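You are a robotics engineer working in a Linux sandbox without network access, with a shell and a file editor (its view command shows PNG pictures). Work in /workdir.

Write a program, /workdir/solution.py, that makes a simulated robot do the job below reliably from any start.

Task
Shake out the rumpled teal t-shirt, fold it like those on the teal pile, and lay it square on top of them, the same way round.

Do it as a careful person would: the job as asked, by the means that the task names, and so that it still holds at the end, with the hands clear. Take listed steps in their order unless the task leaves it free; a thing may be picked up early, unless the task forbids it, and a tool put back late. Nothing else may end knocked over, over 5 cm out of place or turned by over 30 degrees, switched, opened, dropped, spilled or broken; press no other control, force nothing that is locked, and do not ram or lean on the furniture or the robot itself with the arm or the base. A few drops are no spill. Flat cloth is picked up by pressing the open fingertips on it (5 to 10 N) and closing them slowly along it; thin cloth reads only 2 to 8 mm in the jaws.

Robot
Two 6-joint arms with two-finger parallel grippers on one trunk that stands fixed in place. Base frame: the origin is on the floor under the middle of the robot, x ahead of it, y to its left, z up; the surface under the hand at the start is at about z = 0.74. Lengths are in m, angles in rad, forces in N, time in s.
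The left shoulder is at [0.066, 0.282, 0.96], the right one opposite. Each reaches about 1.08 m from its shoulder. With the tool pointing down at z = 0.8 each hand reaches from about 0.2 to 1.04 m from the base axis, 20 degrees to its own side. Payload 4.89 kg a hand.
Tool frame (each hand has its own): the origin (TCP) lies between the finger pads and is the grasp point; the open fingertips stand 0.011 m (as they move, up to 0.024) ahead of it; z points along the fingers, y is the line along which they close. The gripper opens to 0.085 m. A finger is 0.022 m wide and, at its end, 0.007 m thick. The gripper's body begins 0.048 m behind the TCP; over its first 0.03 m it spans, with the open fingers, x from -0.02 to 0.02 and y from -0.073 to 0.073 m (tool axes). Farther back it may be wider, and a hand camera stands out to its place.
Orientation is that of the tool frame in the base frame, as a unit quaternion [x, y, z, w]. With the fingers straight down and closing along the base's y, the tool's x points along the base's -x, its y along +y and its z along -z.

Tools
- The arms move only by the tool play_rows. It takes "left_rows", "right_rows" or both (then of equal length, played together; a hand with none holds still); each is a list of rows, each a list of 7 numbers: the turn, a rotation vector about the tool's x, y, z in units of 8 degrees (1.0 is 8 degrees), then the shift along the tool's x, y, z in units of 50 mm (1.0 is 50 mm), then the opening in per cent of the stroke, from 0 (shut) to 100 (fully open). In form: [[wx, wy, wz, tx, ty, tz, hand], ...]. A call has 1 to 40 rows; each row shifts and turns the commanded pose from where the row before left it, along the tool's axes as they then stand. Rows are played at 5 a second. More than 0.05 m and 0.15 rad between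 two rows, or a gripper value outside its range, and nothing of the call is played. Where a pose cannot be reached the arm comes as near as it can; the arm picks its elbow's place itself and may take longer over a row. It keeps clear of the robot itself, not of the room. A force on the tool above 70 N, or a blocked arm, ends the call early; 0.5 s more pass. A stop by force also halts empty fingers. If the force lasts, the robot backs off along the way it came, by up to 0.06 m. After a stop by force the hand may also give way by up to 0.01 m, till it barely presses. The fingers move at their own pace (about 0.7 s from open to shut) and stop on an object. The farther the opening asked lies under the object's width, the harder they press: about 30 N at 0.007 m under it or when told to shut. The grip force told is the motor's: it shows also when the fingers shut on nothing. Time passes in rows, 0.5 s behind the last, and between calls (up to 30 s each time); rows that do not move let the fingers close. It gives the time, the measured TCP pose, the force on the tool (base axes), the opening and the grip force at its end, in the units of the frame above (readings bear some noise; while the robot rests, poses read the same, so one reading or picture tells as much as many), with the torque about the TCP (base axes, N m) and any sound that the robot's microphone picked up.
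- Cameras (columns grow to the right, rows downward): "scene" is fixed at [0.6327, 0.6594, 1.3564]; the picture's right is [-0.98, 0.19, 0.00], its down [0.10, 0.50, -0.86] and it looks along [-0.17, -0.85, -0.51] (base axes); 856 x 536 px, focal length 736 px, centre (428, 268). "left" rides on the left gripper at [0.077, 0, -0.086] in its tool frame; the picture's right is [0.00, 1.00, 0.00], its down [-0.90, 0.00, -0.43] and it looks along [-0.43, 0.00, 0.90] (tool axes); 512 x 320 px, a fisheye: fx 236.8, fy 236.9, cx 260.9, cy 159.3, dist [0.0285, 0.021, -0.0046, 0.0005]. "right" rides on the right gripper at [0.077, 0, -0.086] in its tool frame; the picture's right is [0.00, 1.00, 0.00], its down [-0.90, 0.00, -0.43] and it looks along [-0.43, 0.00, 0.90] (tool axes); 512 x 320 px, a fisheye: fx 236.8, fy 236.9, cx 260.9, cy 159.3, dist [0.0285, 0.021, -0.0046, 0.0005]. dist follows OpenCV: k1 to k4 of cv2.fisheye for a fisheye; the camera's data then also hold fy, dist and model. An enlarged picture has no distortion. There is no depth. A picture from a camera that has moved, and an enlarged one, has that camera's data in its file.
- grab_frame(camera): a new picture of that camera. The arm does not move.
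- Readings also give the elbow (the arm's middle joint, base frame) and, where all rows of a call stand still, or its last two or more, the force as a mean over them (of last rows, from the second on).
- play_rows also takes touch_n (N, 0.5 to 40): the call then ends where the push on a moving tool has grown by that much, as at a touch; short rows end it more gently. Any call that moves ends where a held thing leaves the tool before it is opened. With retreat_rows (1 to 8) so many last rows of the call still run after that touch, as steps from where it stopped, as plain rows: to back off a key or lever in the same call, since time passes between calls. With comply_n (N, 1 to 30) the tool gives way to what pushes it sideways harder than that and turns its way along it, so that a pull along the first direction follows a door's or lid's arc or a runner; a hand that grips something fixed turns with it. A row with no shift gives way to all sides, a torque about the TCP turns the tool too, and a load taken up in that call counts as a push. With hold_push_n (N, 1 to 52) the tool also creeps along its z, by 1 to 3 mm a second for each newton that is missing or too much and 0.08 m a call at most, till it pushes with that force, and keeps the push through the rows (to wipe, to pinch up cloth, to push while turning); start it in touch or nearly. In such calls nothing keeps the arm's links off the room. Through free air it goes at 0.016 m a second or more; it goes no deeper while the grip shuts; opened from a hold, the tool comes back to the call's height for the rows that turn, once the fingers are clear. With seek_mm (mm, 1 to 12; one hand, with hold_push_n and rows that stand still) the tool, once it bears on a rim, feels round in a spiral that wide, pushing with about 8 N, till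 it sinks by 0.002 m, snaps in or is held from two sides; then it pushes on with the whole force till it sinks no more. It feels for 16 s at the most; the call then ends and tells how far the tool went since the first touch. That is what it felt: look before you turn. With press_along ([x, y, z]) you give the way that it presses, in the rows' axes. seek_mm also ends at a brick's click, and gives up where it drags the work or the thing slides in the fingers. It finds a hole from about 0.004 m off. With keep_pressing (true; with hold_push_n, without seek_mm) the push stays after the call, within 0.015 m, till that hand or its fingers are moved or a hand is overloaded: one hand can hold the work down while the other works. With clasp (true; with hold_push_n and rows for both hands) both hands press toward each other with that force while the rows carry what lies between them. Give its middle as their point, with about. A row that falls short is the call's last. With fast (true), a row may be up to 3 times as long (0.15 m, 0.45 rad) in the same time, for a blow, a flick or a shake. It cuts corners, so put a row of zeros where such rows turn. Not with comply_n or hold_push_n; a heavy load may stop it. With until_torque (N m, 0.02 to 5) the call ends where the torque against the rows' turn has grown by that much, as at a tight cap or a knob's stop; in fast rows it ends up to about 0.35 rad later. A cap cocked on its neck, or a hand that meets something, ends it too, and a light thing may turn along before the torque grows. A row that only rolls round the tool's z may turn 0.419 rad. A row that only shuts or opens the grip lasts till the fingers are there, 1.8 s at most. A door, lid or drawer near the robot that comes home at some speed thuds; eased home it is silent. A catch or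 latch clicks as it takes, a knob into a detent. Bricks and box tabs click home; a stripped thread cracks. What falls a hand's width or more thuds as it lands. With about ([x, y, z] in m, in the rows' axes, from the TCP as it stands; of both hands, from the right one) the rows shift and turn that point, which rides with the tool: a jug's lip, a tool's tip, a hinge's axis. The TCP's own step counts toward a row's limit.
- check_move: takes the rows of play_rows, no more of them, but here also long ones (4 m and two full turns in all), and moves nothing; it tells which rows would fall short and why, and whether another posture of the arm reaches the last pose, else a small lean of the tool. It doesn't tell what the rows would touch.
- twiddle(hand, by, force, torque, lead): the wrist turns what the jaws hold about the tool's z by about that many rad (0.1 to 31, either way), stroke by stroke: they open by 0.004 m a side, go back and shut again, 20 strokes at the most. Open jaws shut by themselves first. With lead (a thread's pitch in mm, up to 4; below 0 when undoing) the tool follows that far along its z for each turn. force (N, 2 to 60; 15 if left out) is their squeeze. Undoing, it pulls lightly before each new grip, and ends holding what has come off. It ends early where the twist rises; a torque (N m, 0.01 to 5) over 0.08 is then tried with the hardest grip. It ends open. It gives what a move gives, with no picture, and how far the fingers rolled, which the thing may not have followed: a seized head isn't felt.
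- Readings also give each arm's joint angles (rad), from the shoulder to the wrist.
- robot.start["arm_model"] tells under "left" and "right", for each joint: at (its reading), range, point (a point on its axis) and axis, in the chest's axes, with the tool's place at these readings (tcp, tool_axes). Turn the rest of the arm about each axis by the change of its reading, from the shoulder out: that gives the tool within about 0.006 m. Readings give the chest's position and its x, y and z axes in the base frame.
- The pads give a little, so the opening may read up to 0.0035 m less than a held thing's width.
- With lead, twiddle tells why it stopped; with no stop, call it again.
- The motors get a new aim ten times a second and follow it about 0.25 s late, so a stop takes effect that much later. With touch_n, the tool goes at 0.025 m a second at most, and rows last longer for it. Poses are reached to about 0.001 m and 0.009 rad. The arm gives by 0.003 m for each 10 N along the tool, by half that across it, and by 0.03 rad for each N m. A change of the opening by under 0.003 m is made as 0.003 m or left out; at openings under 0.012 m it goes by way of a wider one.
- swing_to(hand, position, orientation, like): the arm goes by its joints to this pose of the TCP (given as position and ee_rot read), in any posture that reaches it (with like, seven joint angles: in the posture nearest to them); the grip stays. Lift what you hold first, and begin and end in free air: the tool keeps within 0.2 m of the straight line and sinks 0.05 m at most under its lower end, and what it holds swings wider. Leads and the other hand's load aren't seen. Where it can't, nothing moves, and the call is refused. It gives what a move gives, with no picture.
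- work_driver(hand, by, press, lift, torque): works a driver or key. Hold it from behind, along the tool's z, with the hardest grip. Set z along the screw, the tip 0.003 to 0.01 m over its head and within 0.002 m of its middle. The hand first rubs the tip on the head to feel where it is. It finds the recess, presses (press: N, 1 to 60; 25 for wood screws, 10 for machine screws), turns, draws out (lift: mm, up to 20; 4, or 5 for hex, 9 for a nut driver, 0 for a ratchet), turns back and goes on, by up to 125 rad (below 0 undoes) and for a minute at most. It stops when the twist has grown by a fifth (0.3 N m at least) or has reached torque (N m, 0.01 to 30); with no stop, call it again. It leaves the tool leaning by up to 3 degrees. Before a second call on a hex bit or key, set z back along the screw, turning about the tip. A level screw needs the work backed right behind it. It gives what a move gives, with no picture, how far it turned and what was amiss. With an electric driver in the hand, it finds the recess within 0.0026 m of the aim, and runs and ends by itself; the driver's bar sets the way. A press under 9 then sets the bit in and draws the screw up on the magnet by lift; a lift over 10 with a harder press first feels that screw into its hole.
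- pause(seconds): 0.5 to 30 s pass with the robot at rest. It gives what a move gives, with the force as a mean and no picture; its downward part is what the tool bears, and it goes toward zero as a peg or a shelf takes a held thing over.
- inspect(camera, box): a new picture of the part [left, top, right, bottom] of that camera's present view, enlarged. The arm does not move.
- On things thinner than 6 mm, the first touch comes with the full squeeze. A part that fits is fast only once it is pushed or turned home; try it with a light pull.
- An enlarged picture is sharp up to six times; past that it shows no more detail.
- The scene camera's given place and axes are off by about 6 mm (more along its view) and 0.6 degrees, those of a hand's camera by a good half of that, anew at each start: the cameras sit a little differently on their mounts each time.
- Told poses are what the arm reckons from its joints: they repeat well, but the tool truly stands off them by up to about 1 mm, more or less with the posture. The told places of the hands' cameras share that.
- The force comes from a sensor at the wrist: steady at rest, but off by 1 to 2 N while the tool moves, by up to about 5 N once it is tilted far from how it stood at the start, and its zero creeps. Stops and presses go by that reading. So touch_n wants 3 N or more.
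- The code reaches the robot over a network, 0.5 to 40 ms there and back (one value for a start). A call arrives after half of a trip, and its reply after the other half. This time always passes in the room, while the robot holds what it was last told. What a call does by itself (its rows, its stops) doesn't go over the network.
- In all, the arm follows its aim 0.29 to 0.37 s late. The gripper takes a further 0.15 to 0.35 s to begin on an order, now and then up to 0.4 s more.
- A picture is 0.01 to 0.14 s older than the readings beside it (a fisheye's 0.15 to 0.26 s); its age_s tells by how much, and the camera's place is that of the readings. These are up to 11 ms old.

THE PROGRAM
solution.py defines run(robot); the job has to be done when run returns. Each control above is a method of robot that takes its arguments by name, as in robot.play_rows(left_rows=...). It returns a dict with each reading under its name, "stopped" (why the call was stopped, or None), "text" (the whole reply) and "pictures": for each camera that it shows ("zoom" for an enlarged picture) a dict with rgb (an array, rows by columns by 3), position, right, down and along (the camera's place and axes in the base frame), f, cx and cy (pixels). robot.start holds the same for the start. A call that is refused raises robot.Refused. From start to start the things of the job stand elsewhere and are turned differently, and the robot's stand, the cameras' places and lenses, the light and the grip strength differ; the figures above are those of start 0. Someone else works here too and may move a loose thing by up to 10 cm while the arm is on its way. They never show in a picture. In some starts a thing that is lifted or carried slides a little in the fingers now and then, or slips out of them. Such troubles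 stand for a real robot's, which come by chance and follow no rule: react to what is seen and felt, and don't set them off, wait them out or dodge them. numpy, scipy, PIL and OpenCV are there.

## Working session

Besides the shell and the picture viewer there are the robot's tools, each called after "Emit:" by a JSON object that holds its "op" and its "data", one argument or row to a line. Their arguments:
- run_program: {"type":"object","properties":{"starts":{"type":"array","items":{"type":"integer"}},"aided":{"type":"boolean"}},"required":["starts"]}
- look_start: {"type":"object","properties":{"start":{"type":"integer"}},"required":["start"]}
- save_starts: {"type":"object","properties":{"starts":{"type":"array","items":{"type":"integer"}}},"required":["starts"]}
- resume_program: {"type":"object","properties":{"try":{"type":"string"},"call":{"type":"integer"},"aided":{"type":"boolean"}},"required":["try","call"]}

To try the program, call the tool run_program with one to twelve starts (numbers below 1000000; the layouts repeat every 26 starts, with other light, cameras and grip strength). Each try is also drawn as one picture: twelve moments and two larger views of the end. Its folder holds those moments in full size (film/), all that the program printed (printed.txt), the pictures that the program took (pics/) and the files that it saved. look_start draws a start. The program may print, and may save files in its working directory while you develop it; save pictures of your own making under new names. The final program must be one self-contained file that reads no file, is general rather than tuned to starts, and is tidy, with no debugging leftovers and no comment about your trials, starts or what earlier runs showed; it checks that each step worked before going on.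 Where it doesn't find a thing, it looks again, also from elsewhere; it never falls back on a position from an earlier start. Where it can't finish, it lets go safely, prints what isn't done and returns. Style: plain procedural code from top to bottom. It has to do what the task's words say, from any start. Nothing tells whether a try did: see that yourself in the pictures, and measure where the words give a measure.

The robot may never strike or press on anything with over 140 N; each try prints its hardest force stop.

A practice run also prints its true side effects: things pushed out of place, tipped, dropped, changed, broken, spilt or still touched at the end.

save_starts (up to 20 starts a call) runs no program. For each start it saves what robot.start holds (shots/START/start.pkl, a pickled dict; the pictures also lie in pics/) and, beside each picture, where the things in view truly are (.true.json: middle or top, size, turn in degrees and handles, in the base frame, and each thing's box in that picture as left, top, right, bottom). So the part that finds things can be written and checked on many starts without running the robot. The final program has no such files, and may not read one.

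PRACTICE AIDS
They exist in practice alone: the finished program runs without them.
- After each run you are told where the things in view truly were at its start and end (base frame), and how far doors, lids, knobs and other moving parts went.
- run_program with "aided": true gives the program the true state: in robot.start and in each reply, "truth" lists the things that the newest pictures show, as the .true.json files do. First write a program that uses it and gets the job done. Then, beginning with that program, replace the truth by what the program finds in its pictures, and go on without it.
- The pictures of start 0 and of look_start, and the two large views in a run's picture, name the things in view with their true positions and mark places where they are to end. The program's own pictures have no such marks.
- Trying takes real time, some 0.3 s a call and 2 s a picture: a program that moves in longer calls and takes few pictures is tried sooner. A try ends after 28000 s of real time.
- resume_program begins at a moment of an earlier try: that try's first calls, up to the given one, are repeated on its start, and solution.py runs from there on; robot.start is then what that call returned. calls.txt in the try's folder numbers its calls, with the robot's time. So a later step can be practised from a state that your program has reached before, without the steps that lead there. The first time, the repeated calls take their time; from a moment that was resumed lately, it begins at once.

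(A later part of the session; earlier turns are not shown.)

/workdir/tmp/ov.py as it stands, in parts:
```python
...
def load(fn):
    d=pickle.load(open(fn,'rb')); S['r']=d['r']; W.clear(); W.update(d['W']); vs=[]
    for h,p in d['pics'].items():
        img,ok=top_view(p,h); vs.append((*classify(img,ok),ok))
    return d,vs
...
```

Emit:
{"op": "run_program", "data": {
  "starts": [6,17,13,3,22,0],
  "aided": true
}}

```text
start 6: the program ran to its end; ended at 165 s after 77 calls; force stops 0; side effects: none; picture: runs/009_start6/film.png
truly, at the start (base frame, m): teal t-shirt middle [0.651, 0.057, 0.785], its own corners (two of the hem, then the upper outer ends) [[0.651, 0.045, 0.795], [0.732, 0.086, 0.741], [0.676, 0.047, 0.741], [0.623, 0.179, 0.741]], the middle of its top edge [0.647, 0.095, 0.744], 13% lying open; folded teal t-shirt middle [0.691, -0.434, 0.769], turned -89.0 degrees; folded teal t-shirt middle [0.708, -0.429, 0.749], turned -91.0 degrees
truly, at the end (base frame, m): teal t-shirt middle [0.743, -0.462, 0.795], its own corners (two of the hem, then the upper outer ends) [[0.632, -0.412, 0.806], [0.679, -0.472, 0.797], [0.876, -0.509, 0.777], [0.907, -0.367, 0.752]], the middle of its top edge [0.911, -0.473, 0.742], 26% lying open

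start 17: the program ran to its end; ended at 61 s after 30 calls; force stops 0; side effects: none; picture: runs/009_start17/film.png
truly, at the start (base frame, m): teal t-shirt middle [0.723, -0.039, 0.785], its own corners (two of the hem, then the upper outer ends) [[0.723, -0.051, 0.795], [0.808, -0.021, 0.741], [0.747, -0.052, 0.741], [0.712, 0.086, 0.741]], the middle of its top edge [0.725, -0.001, 0.744], 13% lying open
truly, at the end (base frame, m): teal t-shirt middle [0.752, 0.115, 0.749], its own corners (two of the hem, then the upper outer ends) [[0.861, -0.092, 0.769], [0.599, -0.207, 0.743], [0.565, 0.298, 0.741], [1.077, 0.201, 0.741]], the middle of its top edge [0.775, 0.388, 0.742], 62% lying open

start 13: the program ran to its end; ended at 169 s after 91 calls; force stops 0; side effects: none; picture: runs/009_start13/film.png
truly, at the start (base frame, m): teal t-shirt middle [0.525, -0.085, 0.785], its own corners (two of the hem, then the upper outer ends) [[0.528, -0.097, 0.795], [0.602, -0.045, 0.741], [0.551, -0.091, 0.741], [0.482, 0.033, 0.741]], the middle of its top edge [0.517, -0.047, 0.744], 13% lying open; folded teal t-shirt middle [0.541, -0.584, 0.769], turned -89.0 degrees; folded teal t-shirt middle [0.558, -0.579, 0.749], turned -91.0 degrees
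truly, at the end (base frame, m): teal t-shirt middle [0.605, -0.596, 0.797], its own corners (two of the hem, then the upper outer ends) [[0.674, -0.565, 0.784], [0.626, -0.611, 0.78], [0.74, -0.633, 0.751], [0.763, -0.453, 0.741]], the middle of its top edge [0.74, -0.619, 0.759], 24% lying open

start 3: the program ran to its end; ended at 178 s after 89 calls; force stops 0; side effects: none; picture: runs/009_start3/film.png
truly, at the start (base frame, m): teal t-shirt middle [0.716, 0.117, 0.785], its own corners (two of the hem, then the upper outer ends) [[0.717, 0.105, 0.795], [0.797, 0.148, 0.741], [0.741, 0.108, 0.741], [0.686, 0.239, 0.741]], the middle of its top edge [0.711, 0.156, 0.744], 13% lying open
truly, at the end (base frame, m): teal t-shirt middle [0.655, 0.26, 0.747], its own corners (two of the hem, then the upper outer ends) [[0.777, -0.093, 0.742], [0.488, -0.048, 0.749], [0.648, 0.44, 0.755], [0.934, 0.351, 0.741]], the middle of its top edge [0.653, 0.551, 0.748], 67% lying open; folded teal t-shirt middle [0.741, -0.384, 0.769], turned -89.0 degrees; folded teal t-shirt middle [0.758, -0.379, 0.749], turned -91.0 degrees

start 22: the program ran to its end; ended at 176 s after 91 calls; force stops 0; side effects: none; picture: runs/009_start22/film.png
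truly, at the start (base frame, m): teal t-shirt middle [0.704, -0.235, 0.785], its own corners (two of the hem, then the upper outer ends) [[0.702, -0.247, 0.795], [0.789, -0.222, 0.741], [0.727, -0.249, 0.741], [0.699, -0.11, 0.741]], the middle of its top edge [0.707, -0.197, 0.744], 13% lying open; folded teal t-shirt middle [0.691, -0.734, 0.769], turned -89.0 degrees; folded teal t-shirt middle [0.708, -0.729, 0.749], turned -91.0 degrees
truly, at the end (base frame, m): teal t-shirt middle [0.658, -0.114, 0.75], its own corners (two of the hem, then the upper outer ends) [[0.503, -0.488, 0.742], [0.815, -0.383, 0.742], [0.818, 0.121, 0.741], [0.728, -0.004, 0.746]], the middle of its top edge [0.493, 0.147, 0.749], 58% lying open; folded teal t-shirt middle [0.691, -0.734, 0.769], turned -89.0 degrees; folded teal t-shirt middle [0.708, -0.729, 0.749], turned -91.0 degrees

start 0: the program ran to its end; ended at 65 s after 30 calls; force stops 0; side effects: none; picture: runs/009_start0/film.png
truly, at the start (base frame, m): teal t-shirt middle [0.628, -0.004, 0.785], its own corners (two of the hem, then the upper outer ends) [[0.626, -0.016, 0.795], [0.713, 0.008, 0.741], [0.65, -0.018, 0.741], [0.625, 0.122, 0.741]], the middle of its top edge [0.632, 0.034, 0.744], 13% lying open
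truly, at the end (base frame, m): teal t-shirt middle [0.619, 0.138, 0.747], its own corners (two of the hem, then the upper outer ends) [[0.444, 0.17, 0.76], [0.466, -0.219, 0.745], [0.552, 0.283, 0.741], [0.992, 0.237, 0.742]], the middle of its top edge [0.646, 0.401, 0.742], 58% lying open
```

```bash
cd /workdir && python3 tmp/sheet.py 009 -8: 0.6 6 13 3 22; for s in 6 13 3 22 17 0; do echo == $s; grep -h "^toward\|^no \|missed\|flipped" runs/009_start$s/log.txt | cut -c1-120; done
```

```text
== 6
toward 0.9999999999999998 0.49 0.57 span 0.5391166803880717 0.5933999999999999
toward 1.0199999999999998 0.47 0.52 span 0.5550000000000485 0.611
== 13
toward 0.9175 0.3475 0.57 span 0.5350215390785346 0.6132
toward 0.9175 0.3475 0.57 span 0.5547340883518571 0.6052
toward 0.9175 0.3275 0.52 span 0.5800000000000073 0.6156999999999999
== 3
toward 0.9699999999999998 0.54 0.57 span 0.5384042800071137 0.5908
toward 0.9399999999999997 0.54 0.57 span 0.4317137186627249 0.5038
toward 0.9599999999999997 0.54 0.57 span 0.49728606528066926 0.6091
toward 0.9599999999999997 0.54 0.57 span 0.5178919080986808 0.5992
toward 0.9699999999999998 0.54 0.57 span 0.5240168008034881 0.6029
== 22
toward 0.9749999999999999 0.495 0.57 span 0.5351057661272347 0.5821000000000001
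toward 0.9749999999999999 0.495 0.57 span 0.5295809213864576 0.5727
toward 0.9749999999999999 0.495 0.57 span 0.541196135434305 0.5803
toward 0.9849999999999999 0.495 0.57 span 0.5782571102763846 0.615
toward 0.9949999999999999 0.495 0.57 span 0.5987884367511302 0.6236999999999999
== 17
toward 1.0249999999999997 0.595 0.57 span 0.479577042404363 0.5570999999999999
no corner
== 0
toward 1.005 0.435 0.57 span 0.5092546018685604 0.5974999999999999
no corner
```

View /workdir/tmp/m1.png

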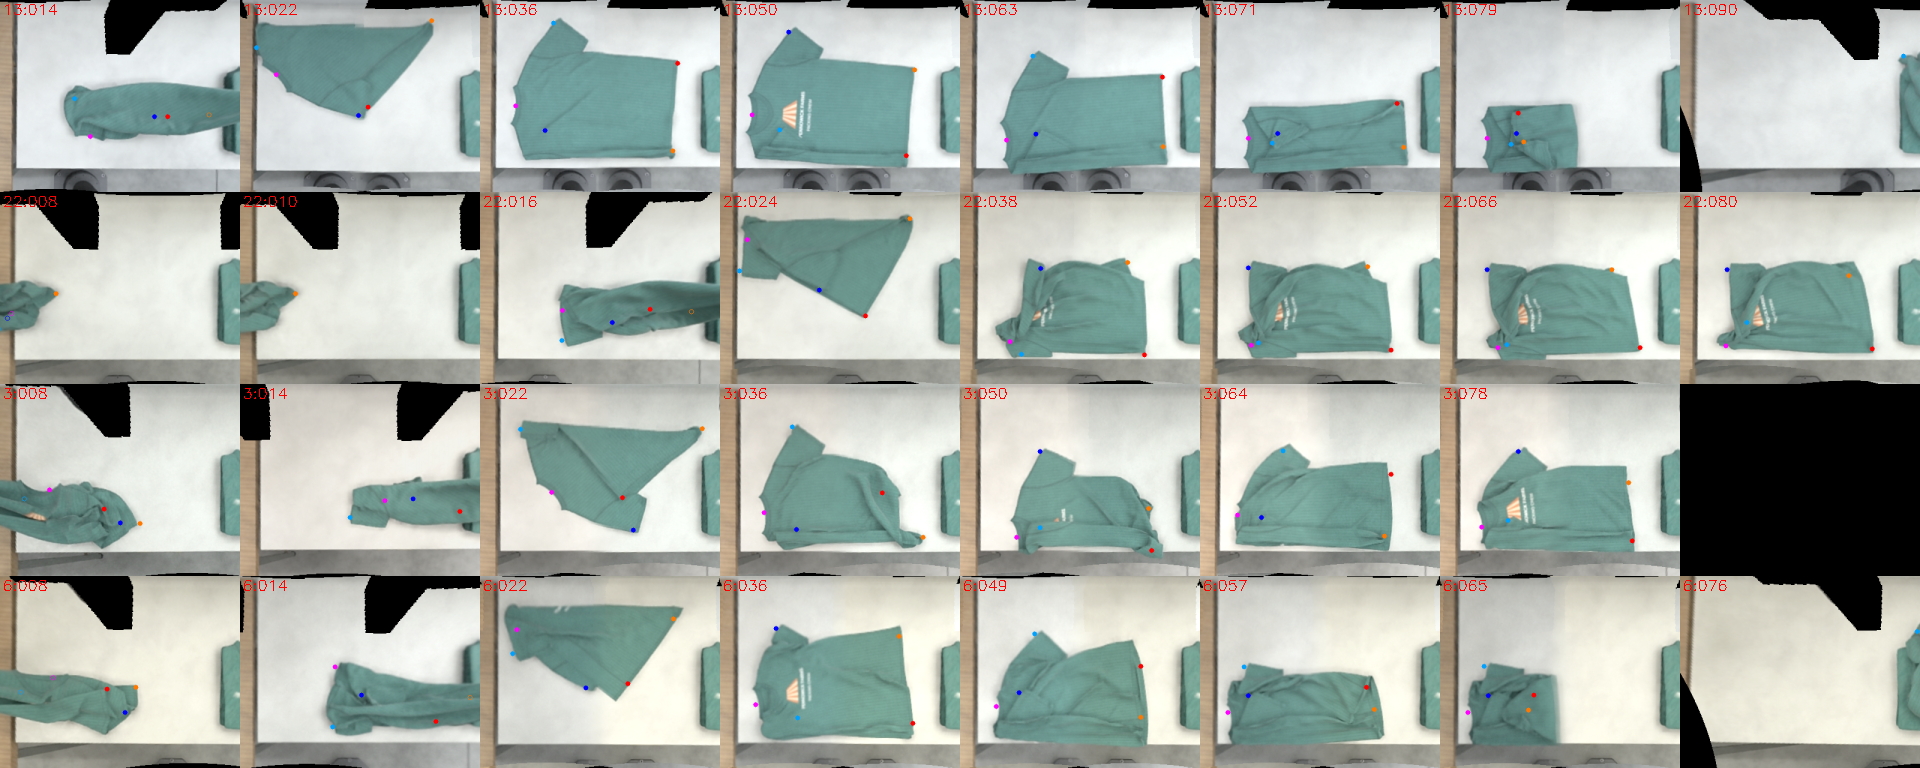

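```bash
cd /workdir && ls runs/009_start13/pics | grep -v json | tr '\n' ' '; cat > tmp/pics.py <<'E'
import sys,cv2,numpy as np,glob
sc=float(sys.argv[1]); c=int(sys.argv[2]); ts=[]
for a in sys.argv[3:]:
    run,st,*ns=a.split(':')
    for n in ns:
        for f in sorted(glob.glob(f'runs/{run}_start{st}/pics/{int(n):03d}_*.png')):
            im=cv2.imread(f); im=cv2.resize(im,(int(856*sc),int(536*sc)),interpolation=cv2.INTER_AREA); cv2.putText(im,f'{st}:{n}',(3,16),0,0.6,(0,0,255),2); ts.append(im)
ts+=[ts[0]*0]*(-len(ts)%c)
cv2.imwrite('tmp/m2.png',np.vstack([np.hstack(ts[i:i+c]) for i in range(0,len(ts),c)]))
E
python3 tmp/ov.py 1.5 009:13:50 009:13:63:1 009:13:71:1:-1 009:13:79:1:-1; grep -v "^      T" runs/009_start13/log.txt | tail -48 | cut -c1-200
```

```text
000_left.png 000_right.png 000_scene.png 002_left.png 003_right.png 010_right.png 018_left.png 028_left.png 029_right.png 039_scene.png 041_scene.png 045_left.png 046_right.png 056_scene.png 058_scene.png 061_left.png 062_right.png 071_scene.png 073_scene.png 076_left.png 077_right.png 083_scene.png 086_left.png 087_right.png 093_scene.png 096_left.png 097_right.png 102_scene.png 104_scene.png 106_scene.png 109_right.png 110_scene.png 009:13:50 [[0.147, 0.66], [-0.213, 0.675], [-0.342, 0.143], [0.068, 0.126], [0.011, 0.008]]
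009:13:63:1 [[-0.215, 0.681], [0.075, 0.663], [-0.018, 0.138], [-0.343, 0.148], [-0.001, 0.012]]
009:13:71:1:-1 [[-0.13, 0.637], [0.054, 0.654], [-0.033, 0.132], [0.006, 0.108], [-0.02, 0.01]]
009:13:79:1:-1 [[-0.116, 0.145], [0.006, 0.166], [-0.029, 0.135], [0.014, 0.112], [-0.012, 0.014]]
study {'f': [0.5681, 0.335, 3.0687], 'far': -1, 'neck': 0.793, 'all': 0.5776, 'print': 0.0, 1: {'shoulder': 0.88, 'sleeve': 0.02, 'seam': 0.01, 'hem': 0.57}, -1: {'shoulder': 0.91, 'sleeve': 0.9, 'sea
pinch {'left': (array([0.754, 0.271]), array([177.,   0., 180.])), 'right': (array([ 0.72 , -0.343]), array([177.,   0., 180.]))}
 37 above[4] t=74.4 R1120 | l [0.752, 0.259, 0.829] F[0.4, -0.1, -0.6] w0.05 g0.2 | r [0.718, -0.334, 0.829] F[0.7, 0.0, -0.2] w0.05 g0.1
 38 pinch[10] t=78.0 R1154 | l [0.752, 0.242, 0.766] F[0.0, 1.3, 2.4] w0.0044 g5.0 | r [0.722, -0.313, 0.766] F[0.3, -0.8, 2.8] w0.0055 g4.6
 39 raise[8] t=81.4 R1193 | l [0.916, 0.258, 1.359] F[-1.8, 5.0, 6.3] w0.004 g4.3 | r [0.917, -0.294, 1.359] F[-0.7, 1.2, -0.1] w0.0051 g4.1
 40 pause t=82.4 R1199 | l [0.916, 0.258, 1.359] F[-1.9, 5.4, 6.2] w0.004 g4.9 | r [0.917, -0.294, 1.359] F[-0.8, 0.9, 0.0] w0.0051 g4.1
 41 tighten[9] t=85.0 R1222 STOP stopped in row 9 (right hand): the force on the tool changed by as much as was asked; the  | l [0.917, 0.286, 1.359] F[-2.1, 2.5, 5.7] w0.0044 g5.1 | r [0.917, -0.323,
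 42 pause t=86.0 R1230 | l [0.917, 0.286, 1.359] F[-2.3, 2.5, 5.6] w0.0044 g5.4 | r [0.917, -0.323, 1.359] F[-0.7, 3.6, 0.0] w0.0051 g4.5
 43 shake[10] t=88.6 R1258 | l [0.916, 0.284, 1.36] F[-2.0, 1.9, 6.2] w0.0044 g4.9 | r [0.917, -0.322, 1.36] F[-0.5, 3.1, -0.3] w0.0051 g4.5
toward 0.9175 0.3475 0.57 span 0.5547340883518571 0.6052
 45 lay[16] t=92.5 R1297 | l [0.349, 0.28, 0.773] F[0.6, -1.8, 0.6] w0.0044 g5.1 | r [0.346, -0.322, 0.775] F[0.7, 1.8, 0.4] w0.0051 g4.0
 47 open[8] t=95.8 R1327 | l [0.349, 0.35, 0.854] F[-0.3, -0.3, -0.8] w0.0847 g0.1 | r [0.347, -0.392, 0.855] F[0.4, -0.6, -0.5] w0.0851 g0.0
 48 look[4] t=97.4 R1329 | l [0.497, 0.202, 1.319] F[0.2, -0.1, -1.6] w0.0847 g0.0 | r [0.495, -0.239, 1.32] F[0.4, -0.2, -0.4] w0.0851 g0.1
study {'f': [0.5295, 0.3532, 3.087], 'far': -1, 'neck': 0.7487, 'all': 0.5097, 'print': 0.0043, 1: {'shoulder': 0.45, 'sleeve': 0.0, 'seam': 0.0, 'hem': 0.61}, -1: {'shoulder': 0.92, 'sleeve': 0.85, '
pinch {'left': (array([0.68 , 0.311]), array([177.,   0., 180.])), 'right': (array([ 0.646, -0.328]), array([177.,   0., 180.]))}
 51 above[4] t=99.2 R1334 | l [0.678, 0.3, 0.83] F[-0.3, 0.2, -0.2] w0.05 g0.1 | r [0.645, -0.316, 0.83] F[0.4, 0.1, 0.4] w0.0503 g0.0
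 52 pinch[10] t=102.8 R1370 | l [0.679, 0.282, 0.766] F[0.4, 1.1, 2.8] w0.0036 g8.0 | r [0.648, -0.298, 0.766] F[0.2, -1.0, 3.7] w0.0044 g22.7
 53 raise[7] t=105.1 R1394 | l [0.918, 0.27, 1.309] F[-2.4, 4.3, 6.0] w0.0036 g7.6 | r [0.917, -0.311, 1.309] F[-1.0, 1.5, -0.1] w0.0044 g22.6
 54 pause t=106.1 R1402 | l [0.919, 0.27, 1.308] F[-2.1, 4.3, 5.6] w0.0036 g7.7 | r [0.917, -0.311, 1.309] F[-0.4, 1.9, -0.5] w0.0044 g23.0
 55 tighten[5] t=107.7 R1415 | l [0.919, 0.29, 1.307] F[-1.3, 1.5, 5.9] w0.0036 g7.6 | r [0.917, -0.33, 1.309] F[-0.5, 3.9, -0.4] w0.0044 g22.8
 56 pause t=108.7 R1422 | l [0.919, 0.29, 1.308] F[-1.8, 1.9, 6.0] w0.0036 g7.4 | r [0.917, -0.33, 1.309] F[-0.6, 3.9, -0.3] w0.0044 g22.9
toward 0.9175 0.3275 0.52 span 0.5800000000000073 0.6156999999999999
 58 lay[16] t=112.6 R1460 | l [0.327, 0.29, 0.773] F[0.4, -2.6, -1.0] w0.0036 g7.8 | r [0.329, -0.326, 0.772] F[0.7, 1.7, 0.4] w0.0044 g23.2
 60 open[8] t=116.1 R1494 | l [0.328, 0.36, 0.852] F[0.0, 0.0, -1.4] w0.0851 g0.0 | r [0.328, -0.396, 0.852] F[0.4, -0.3, -0.1] w0.0851 g0.0
 61 look[4] t=117.7 R1497 | l [0.496, 0.203, 1.321] F[-0.7, -0.2, -0.5] w0.0851 g0.1 | r [0.497, -0.241, 1.32] F[0.1, -0.4, 0.0] w0.0851 g0.1
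study {'f': [0.5092, 0.2866, 3.1907], 'far': -1, 'neck': 0.1749, 'all': 0.4488, 'print': 0.0, 1: {'shoulder': 0.12, 'sleeve': 0.0, 'seam': 0.46, 'hem': 0.9}, -1: {'shoulder': 0.14, 'sleeve': 0.13, 'se
study {'f': [0.4102, 0.2983, 3.2148], 'far': -1, 'neck': 0.6913, 'all': 0.5549, 'print': 0.0, 1: {'shoulder': 0.31, 'sleeve': 0.0, 'seam': 0.41, 'hem': 0.2}, -1: {'shoulder': 0.94, 'sleeve': 0.79, 'se
pinch {'left': (array([0.749, 0.18 ]), array([180.,   0., 180.])), 'right': (array([ 0.659, -0.366]), array([180.,   0., 180.]))}
 64 above[4] t=119.6 R1503 | l [0.748, 0.169, 0.83] F[0.0, 0.7, 0.5] w0.0503 g0.1 | r [0.659, -0.353, 0.83] F[0.2, -0.2, 0.4] w0.0503 g0.2
 65 pinch[10] t=123.0 R1533 | l [0.75, 0.151, 0.766] F[0.1, 0.6, 1.9] w0.0044 g4.3 | r [0.66, -0.336, 0.766] F[0.3, -0.6, 2.8] w0.0051 g4.5
 66 fold[12] t=126.2 R1568 | l [0.396, 0.123, 0.776] F[1.1, 2.9, 4.5] w0.004 g4.1 | r [0.556, -0.343, 0.775] F[0.7, 0.5, 1.5] w0.0047 g3.5
 68 open[8] t=130.3 R1605 | l [0.397, 0.193, 0.855] F[0.2, 2.5, 3.3] w0.0847 g0.1 | r [0.556, -0.413, 0.855] F[-0.2, 0.6, 0.3] w0.0851 g0.0
 69 look[4] t=132.3 R1607 | l [0.496, 0.203, 1.32] F[1.1, -0.2, -2.0] w0.0847 g0.0 | r [0.497, -0.239, 1.32] F[0.8, 0.4, -0.6] w0.0851 g0.0
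study {'f': [0.3991, 0.2861, 3.1988], 'far': -1, 'neck': 0.6088, 'all': 0.5466, 'print': 0.0, 1: {'shoulder': 0.19, 'sleeve': 0.0, 'seam': 0.1, 'hem': 0.59}, -1: {'shoulder': 0.9, 'sleeve': 0.85, 'sea
pinch {'right': (array([ 0.437, -0.378]), array([-177.,    0., -180.]))}
 72 above[4] t=133.9 R1612 | l [0.497, 0.202, 1.32] F[-0.6, -0.3, -0.6] w0.0847 g0.0 | r [0.436, -0.366, 0.832] F[-0.2, 0.2, 0.5] w0.0503 g0.1
 73 pinch[10] t=137.2 R1639 | l [0.497, 0.202, 1.32] F[-0.4, -0.4, -0.6] w0.0847 g0.1 | r [0.437, -0.35, 0.766] F[-0.3, -2.6, 8.3] w0.0029 g8.5
 74 hem[20] t=141.9 R1691 | l [0.497, 0.202, 1.32] F[-0.9, -0.4, -0.9] w0.0847 g0.0 | r [0.404, 0.168, 0.784] F[0.0, -1.1, 1.6] w0.0025 g6.9
 76 open[8] t=145.1 R1724 | l [0.497, 0.202, 1.32] F[-0.3, -0.2, -0.5] w0.0847 g0.1 | r [0.403, 0.198, 0.864] F[-0.2, -0.1, 0.0] w0.0851 g0.0
 77 look[5] t=147.6 R1727 | l [0.497, 0.202, 1.32] F[0.5, -0.4, -1.2] w0.0847 g0.0 | r [0.498, -0.241, 1.317] F[0.4, 0.0, 0.3] w0.0851 g0.1
pinch {'right': (array([ 0.421, -0.095]), array([-177.,    0., -180.]))}
 80 above[4] t=149.2 R1732 | l [0.496, 0.203, 1.32] F[0.0, 0.7, -0.3] w0.0847 g0.2 | r [0.42, -0.083, 0.83] F[0.1, 0.0, 0.4] w0.0553 g0.1
 81 pinch[10] t=152.4 R1780 | l [0.496, 0.203, 1.32] F[-0.2, 0.1, -0.8] w0.0847 g0.0 | r [0.421, -0.061, 0.768] F[-0.4, -2.9, 11.3] w0.0072 g21.3
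 82 hang[12] t=155.7 R1845 | l [0.45, 0.581, 1.25] F[-0.2, 0.5, -0.2] w0.0847 g0.0 | r [0.413, 0.04, 1.196] F[0.2, -0.3, -1.3] w0.0068 g19.1
 84 carry[19] t=160.2 R1917 | l [0.451, 0.582, 1.25] F[0.8, 0.6, -0.9] w0.0847 g0.1 | r [0.778, -0.593, 1.198] F[-0.3, 0.5, -0.7] w0.0065 g17.8
 86 lay[18] t=164.4 R1990 | l [0.451, 0.581, 1.25] F[0.0, -0.6, -0.1] w0.0847 g0.1 | r [0.392, -0.595, 0.811] F[3.4, 0.0, 4.1] w0.0065 g17.9
 88 open[7] t=167.3 R2023 | l [0.451, 0.581, 1.25] F[0.3, -0.1, -0.3] w0.0847 g0.1 | r [0.37, -0.594, 0.887] F[-0.3, -0.1, 0.0] w0.034 g0.1
 89 look[4] t=169.0 R2025 | l [0.451, 0.581, 1.25] F[-0.3, -0.6, -0.5] w0.0847 g0.1 | r [0.5, -0.594, 1.319] F[0.4, -0.4, -0.4] w0.0851 g0.1
```

View /workdir/tmp/m1.png

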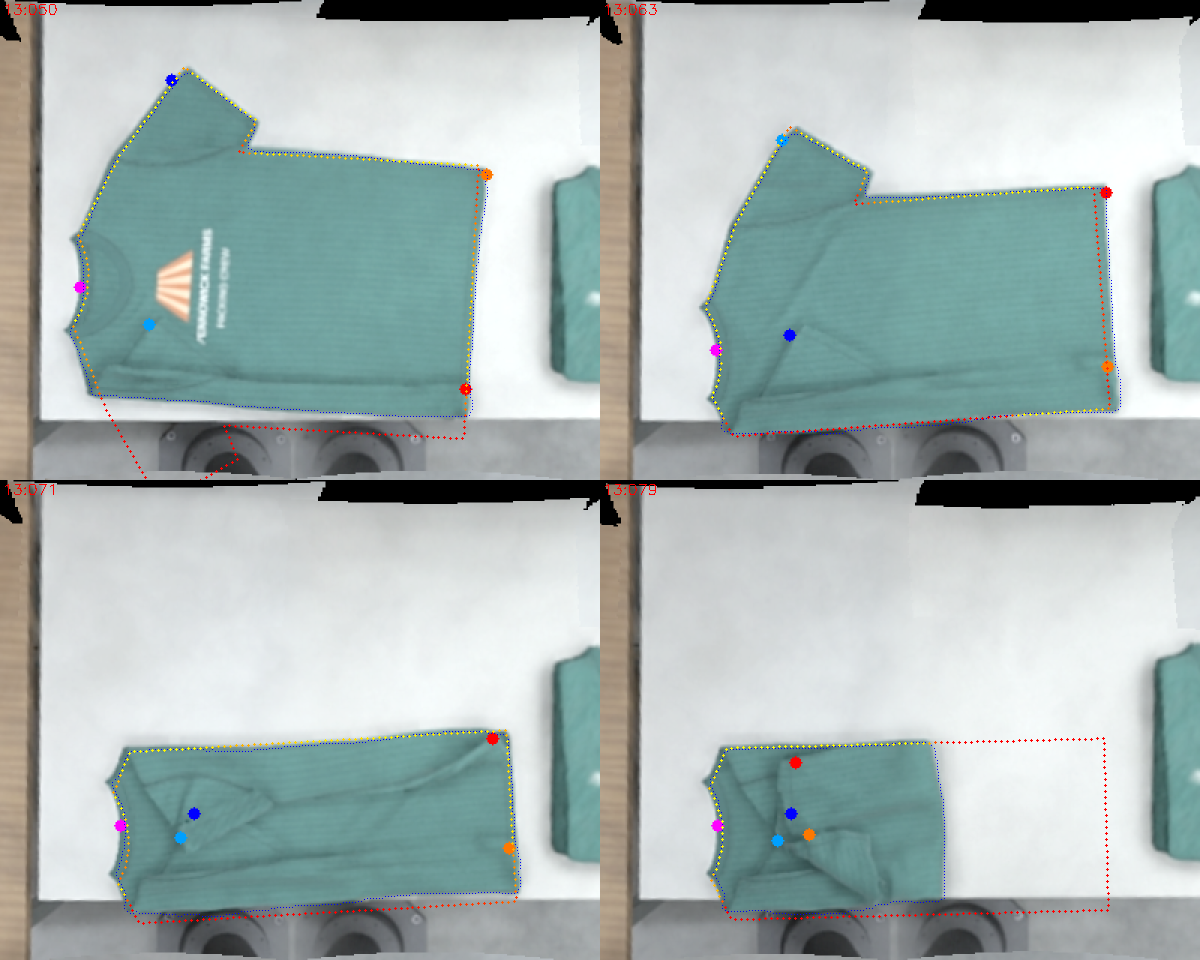

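```bash
cd /workdir && python3 tmp/pics.py 0.75 3 009:13:71:73:83:93:102:104:106:109:110
```

```text
(no output)
```

View /workdir/tmp/m2.png

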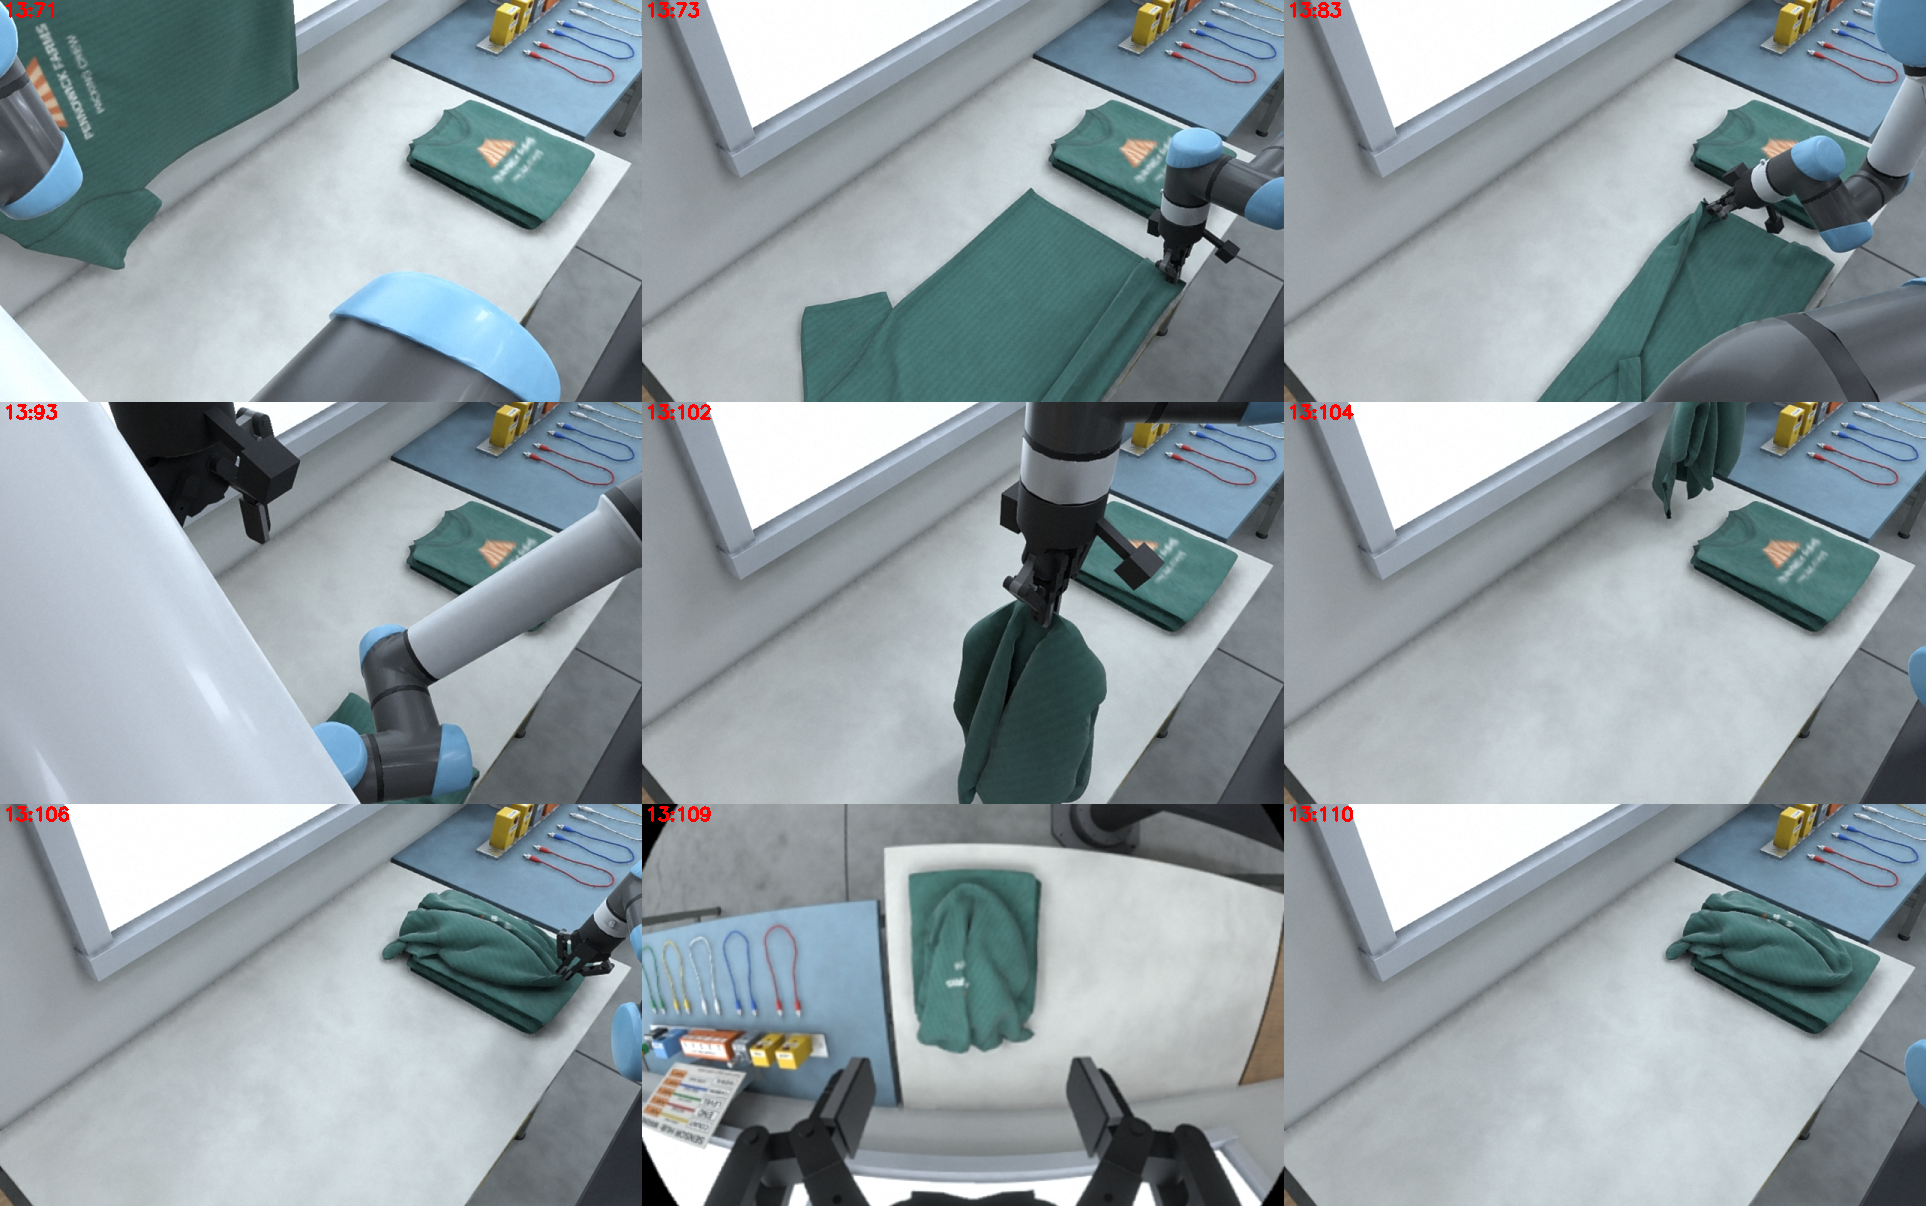

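```bash
cd /workdir && sed -n 58,72p runs/009_start13/calls.txt | cut -c1-120; grep -m1 "'pile'" runs/009_start13/log.txt; grep -A1 "^ 7[247] \|^ 8[1246] " runs/009_start13/log.txt | grep " T "; python3 -c "
import pickle
d=pickle.load(open('shots/13/start.pkl','rb'))
for j in d['arm_model']['left']['joints'] if 'joints' in d['arm_model']['left'] else d['arm_model']['left']: print(j)
"
```

```text
58 112.6 s play_rows
59 112.6 s grab_frame
60 116.1 s play_rows
61 117.7 s play_rows
62 117.7 s grab_frame
63 117.8 s grab_frame
64 119.6 s play_rows
65 123.0 s play_rows
66 126.2 s play_rows
67 126.2 s grab_frame
68 130.3 s play_rows
69 132.3 s play_rows
70 132.3 s grab_frame
71 132.3 s grab_frame
72 133.9 s play_rows
{'pile': (array([ 0.3625, -0.7425]), array([ 0.715, -0.445])), 'near': np.float64(0.2975), 'left': np.float64(0.4075), 'right': np.float64(-0.44500000000000006), 'mid': np.float64(-0.018750000000000044), 'far': np.float64(0.9974999999999999)}
      T [[0.565, -0.342, 0.754], [0.383, -0.37, 0.745], [0.44, 0.156, 0.745], [0.399, 0.178, 0.76]] [0.42, 0.277, 0.742] 0.51
      T [[0.526, 0.152, 0.766], [0.405, 0.134, 0.768], [0.439, 0.161, 0.745], [0.396, 0.185, 0.755]] [0.419, 0.282, 0.742] 0.29
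      T [[0.526, 0.153, 0.761], [0.404, 0.129, 0.771], [0.439, 0.161, 0.745], [0.395, 0.183, 0.754]] [0.419, 0.282, 0.742] 0.29
      T [[0.526, 0.148, 0.761], [0.406, 0.12, 0.771], [0.44, 0.155, 0.745], [0.395, 0.176, 0.754]] [0.418, 0.278, 0.742] 0.29
      T [[0.426, 0.148, 0.871], [0.392, 0.12, 0.873], [0.436, 0.081, 0.869], [0.511, -0.004, 0.762]] [0.404, 0.08, 0.807] 0.1
      T [[0.745, -0.597, 0.862], [0.745, -0.629, 0.87], [0.795, -0.656, 0.815], [0.837, -0.547, 0.763]] [0.793, -0.642, 0.821] 0.1
      T [[0.674, -0.565, 0.785], [0.626, -0.611, 0.781], [0.743, -0.633, 0.753], [0.763, -0.454, 0.741]] [0.74, -0.618, 0.76] 0.24
at
range
point
axis
slides
tcp
tool_axes
```

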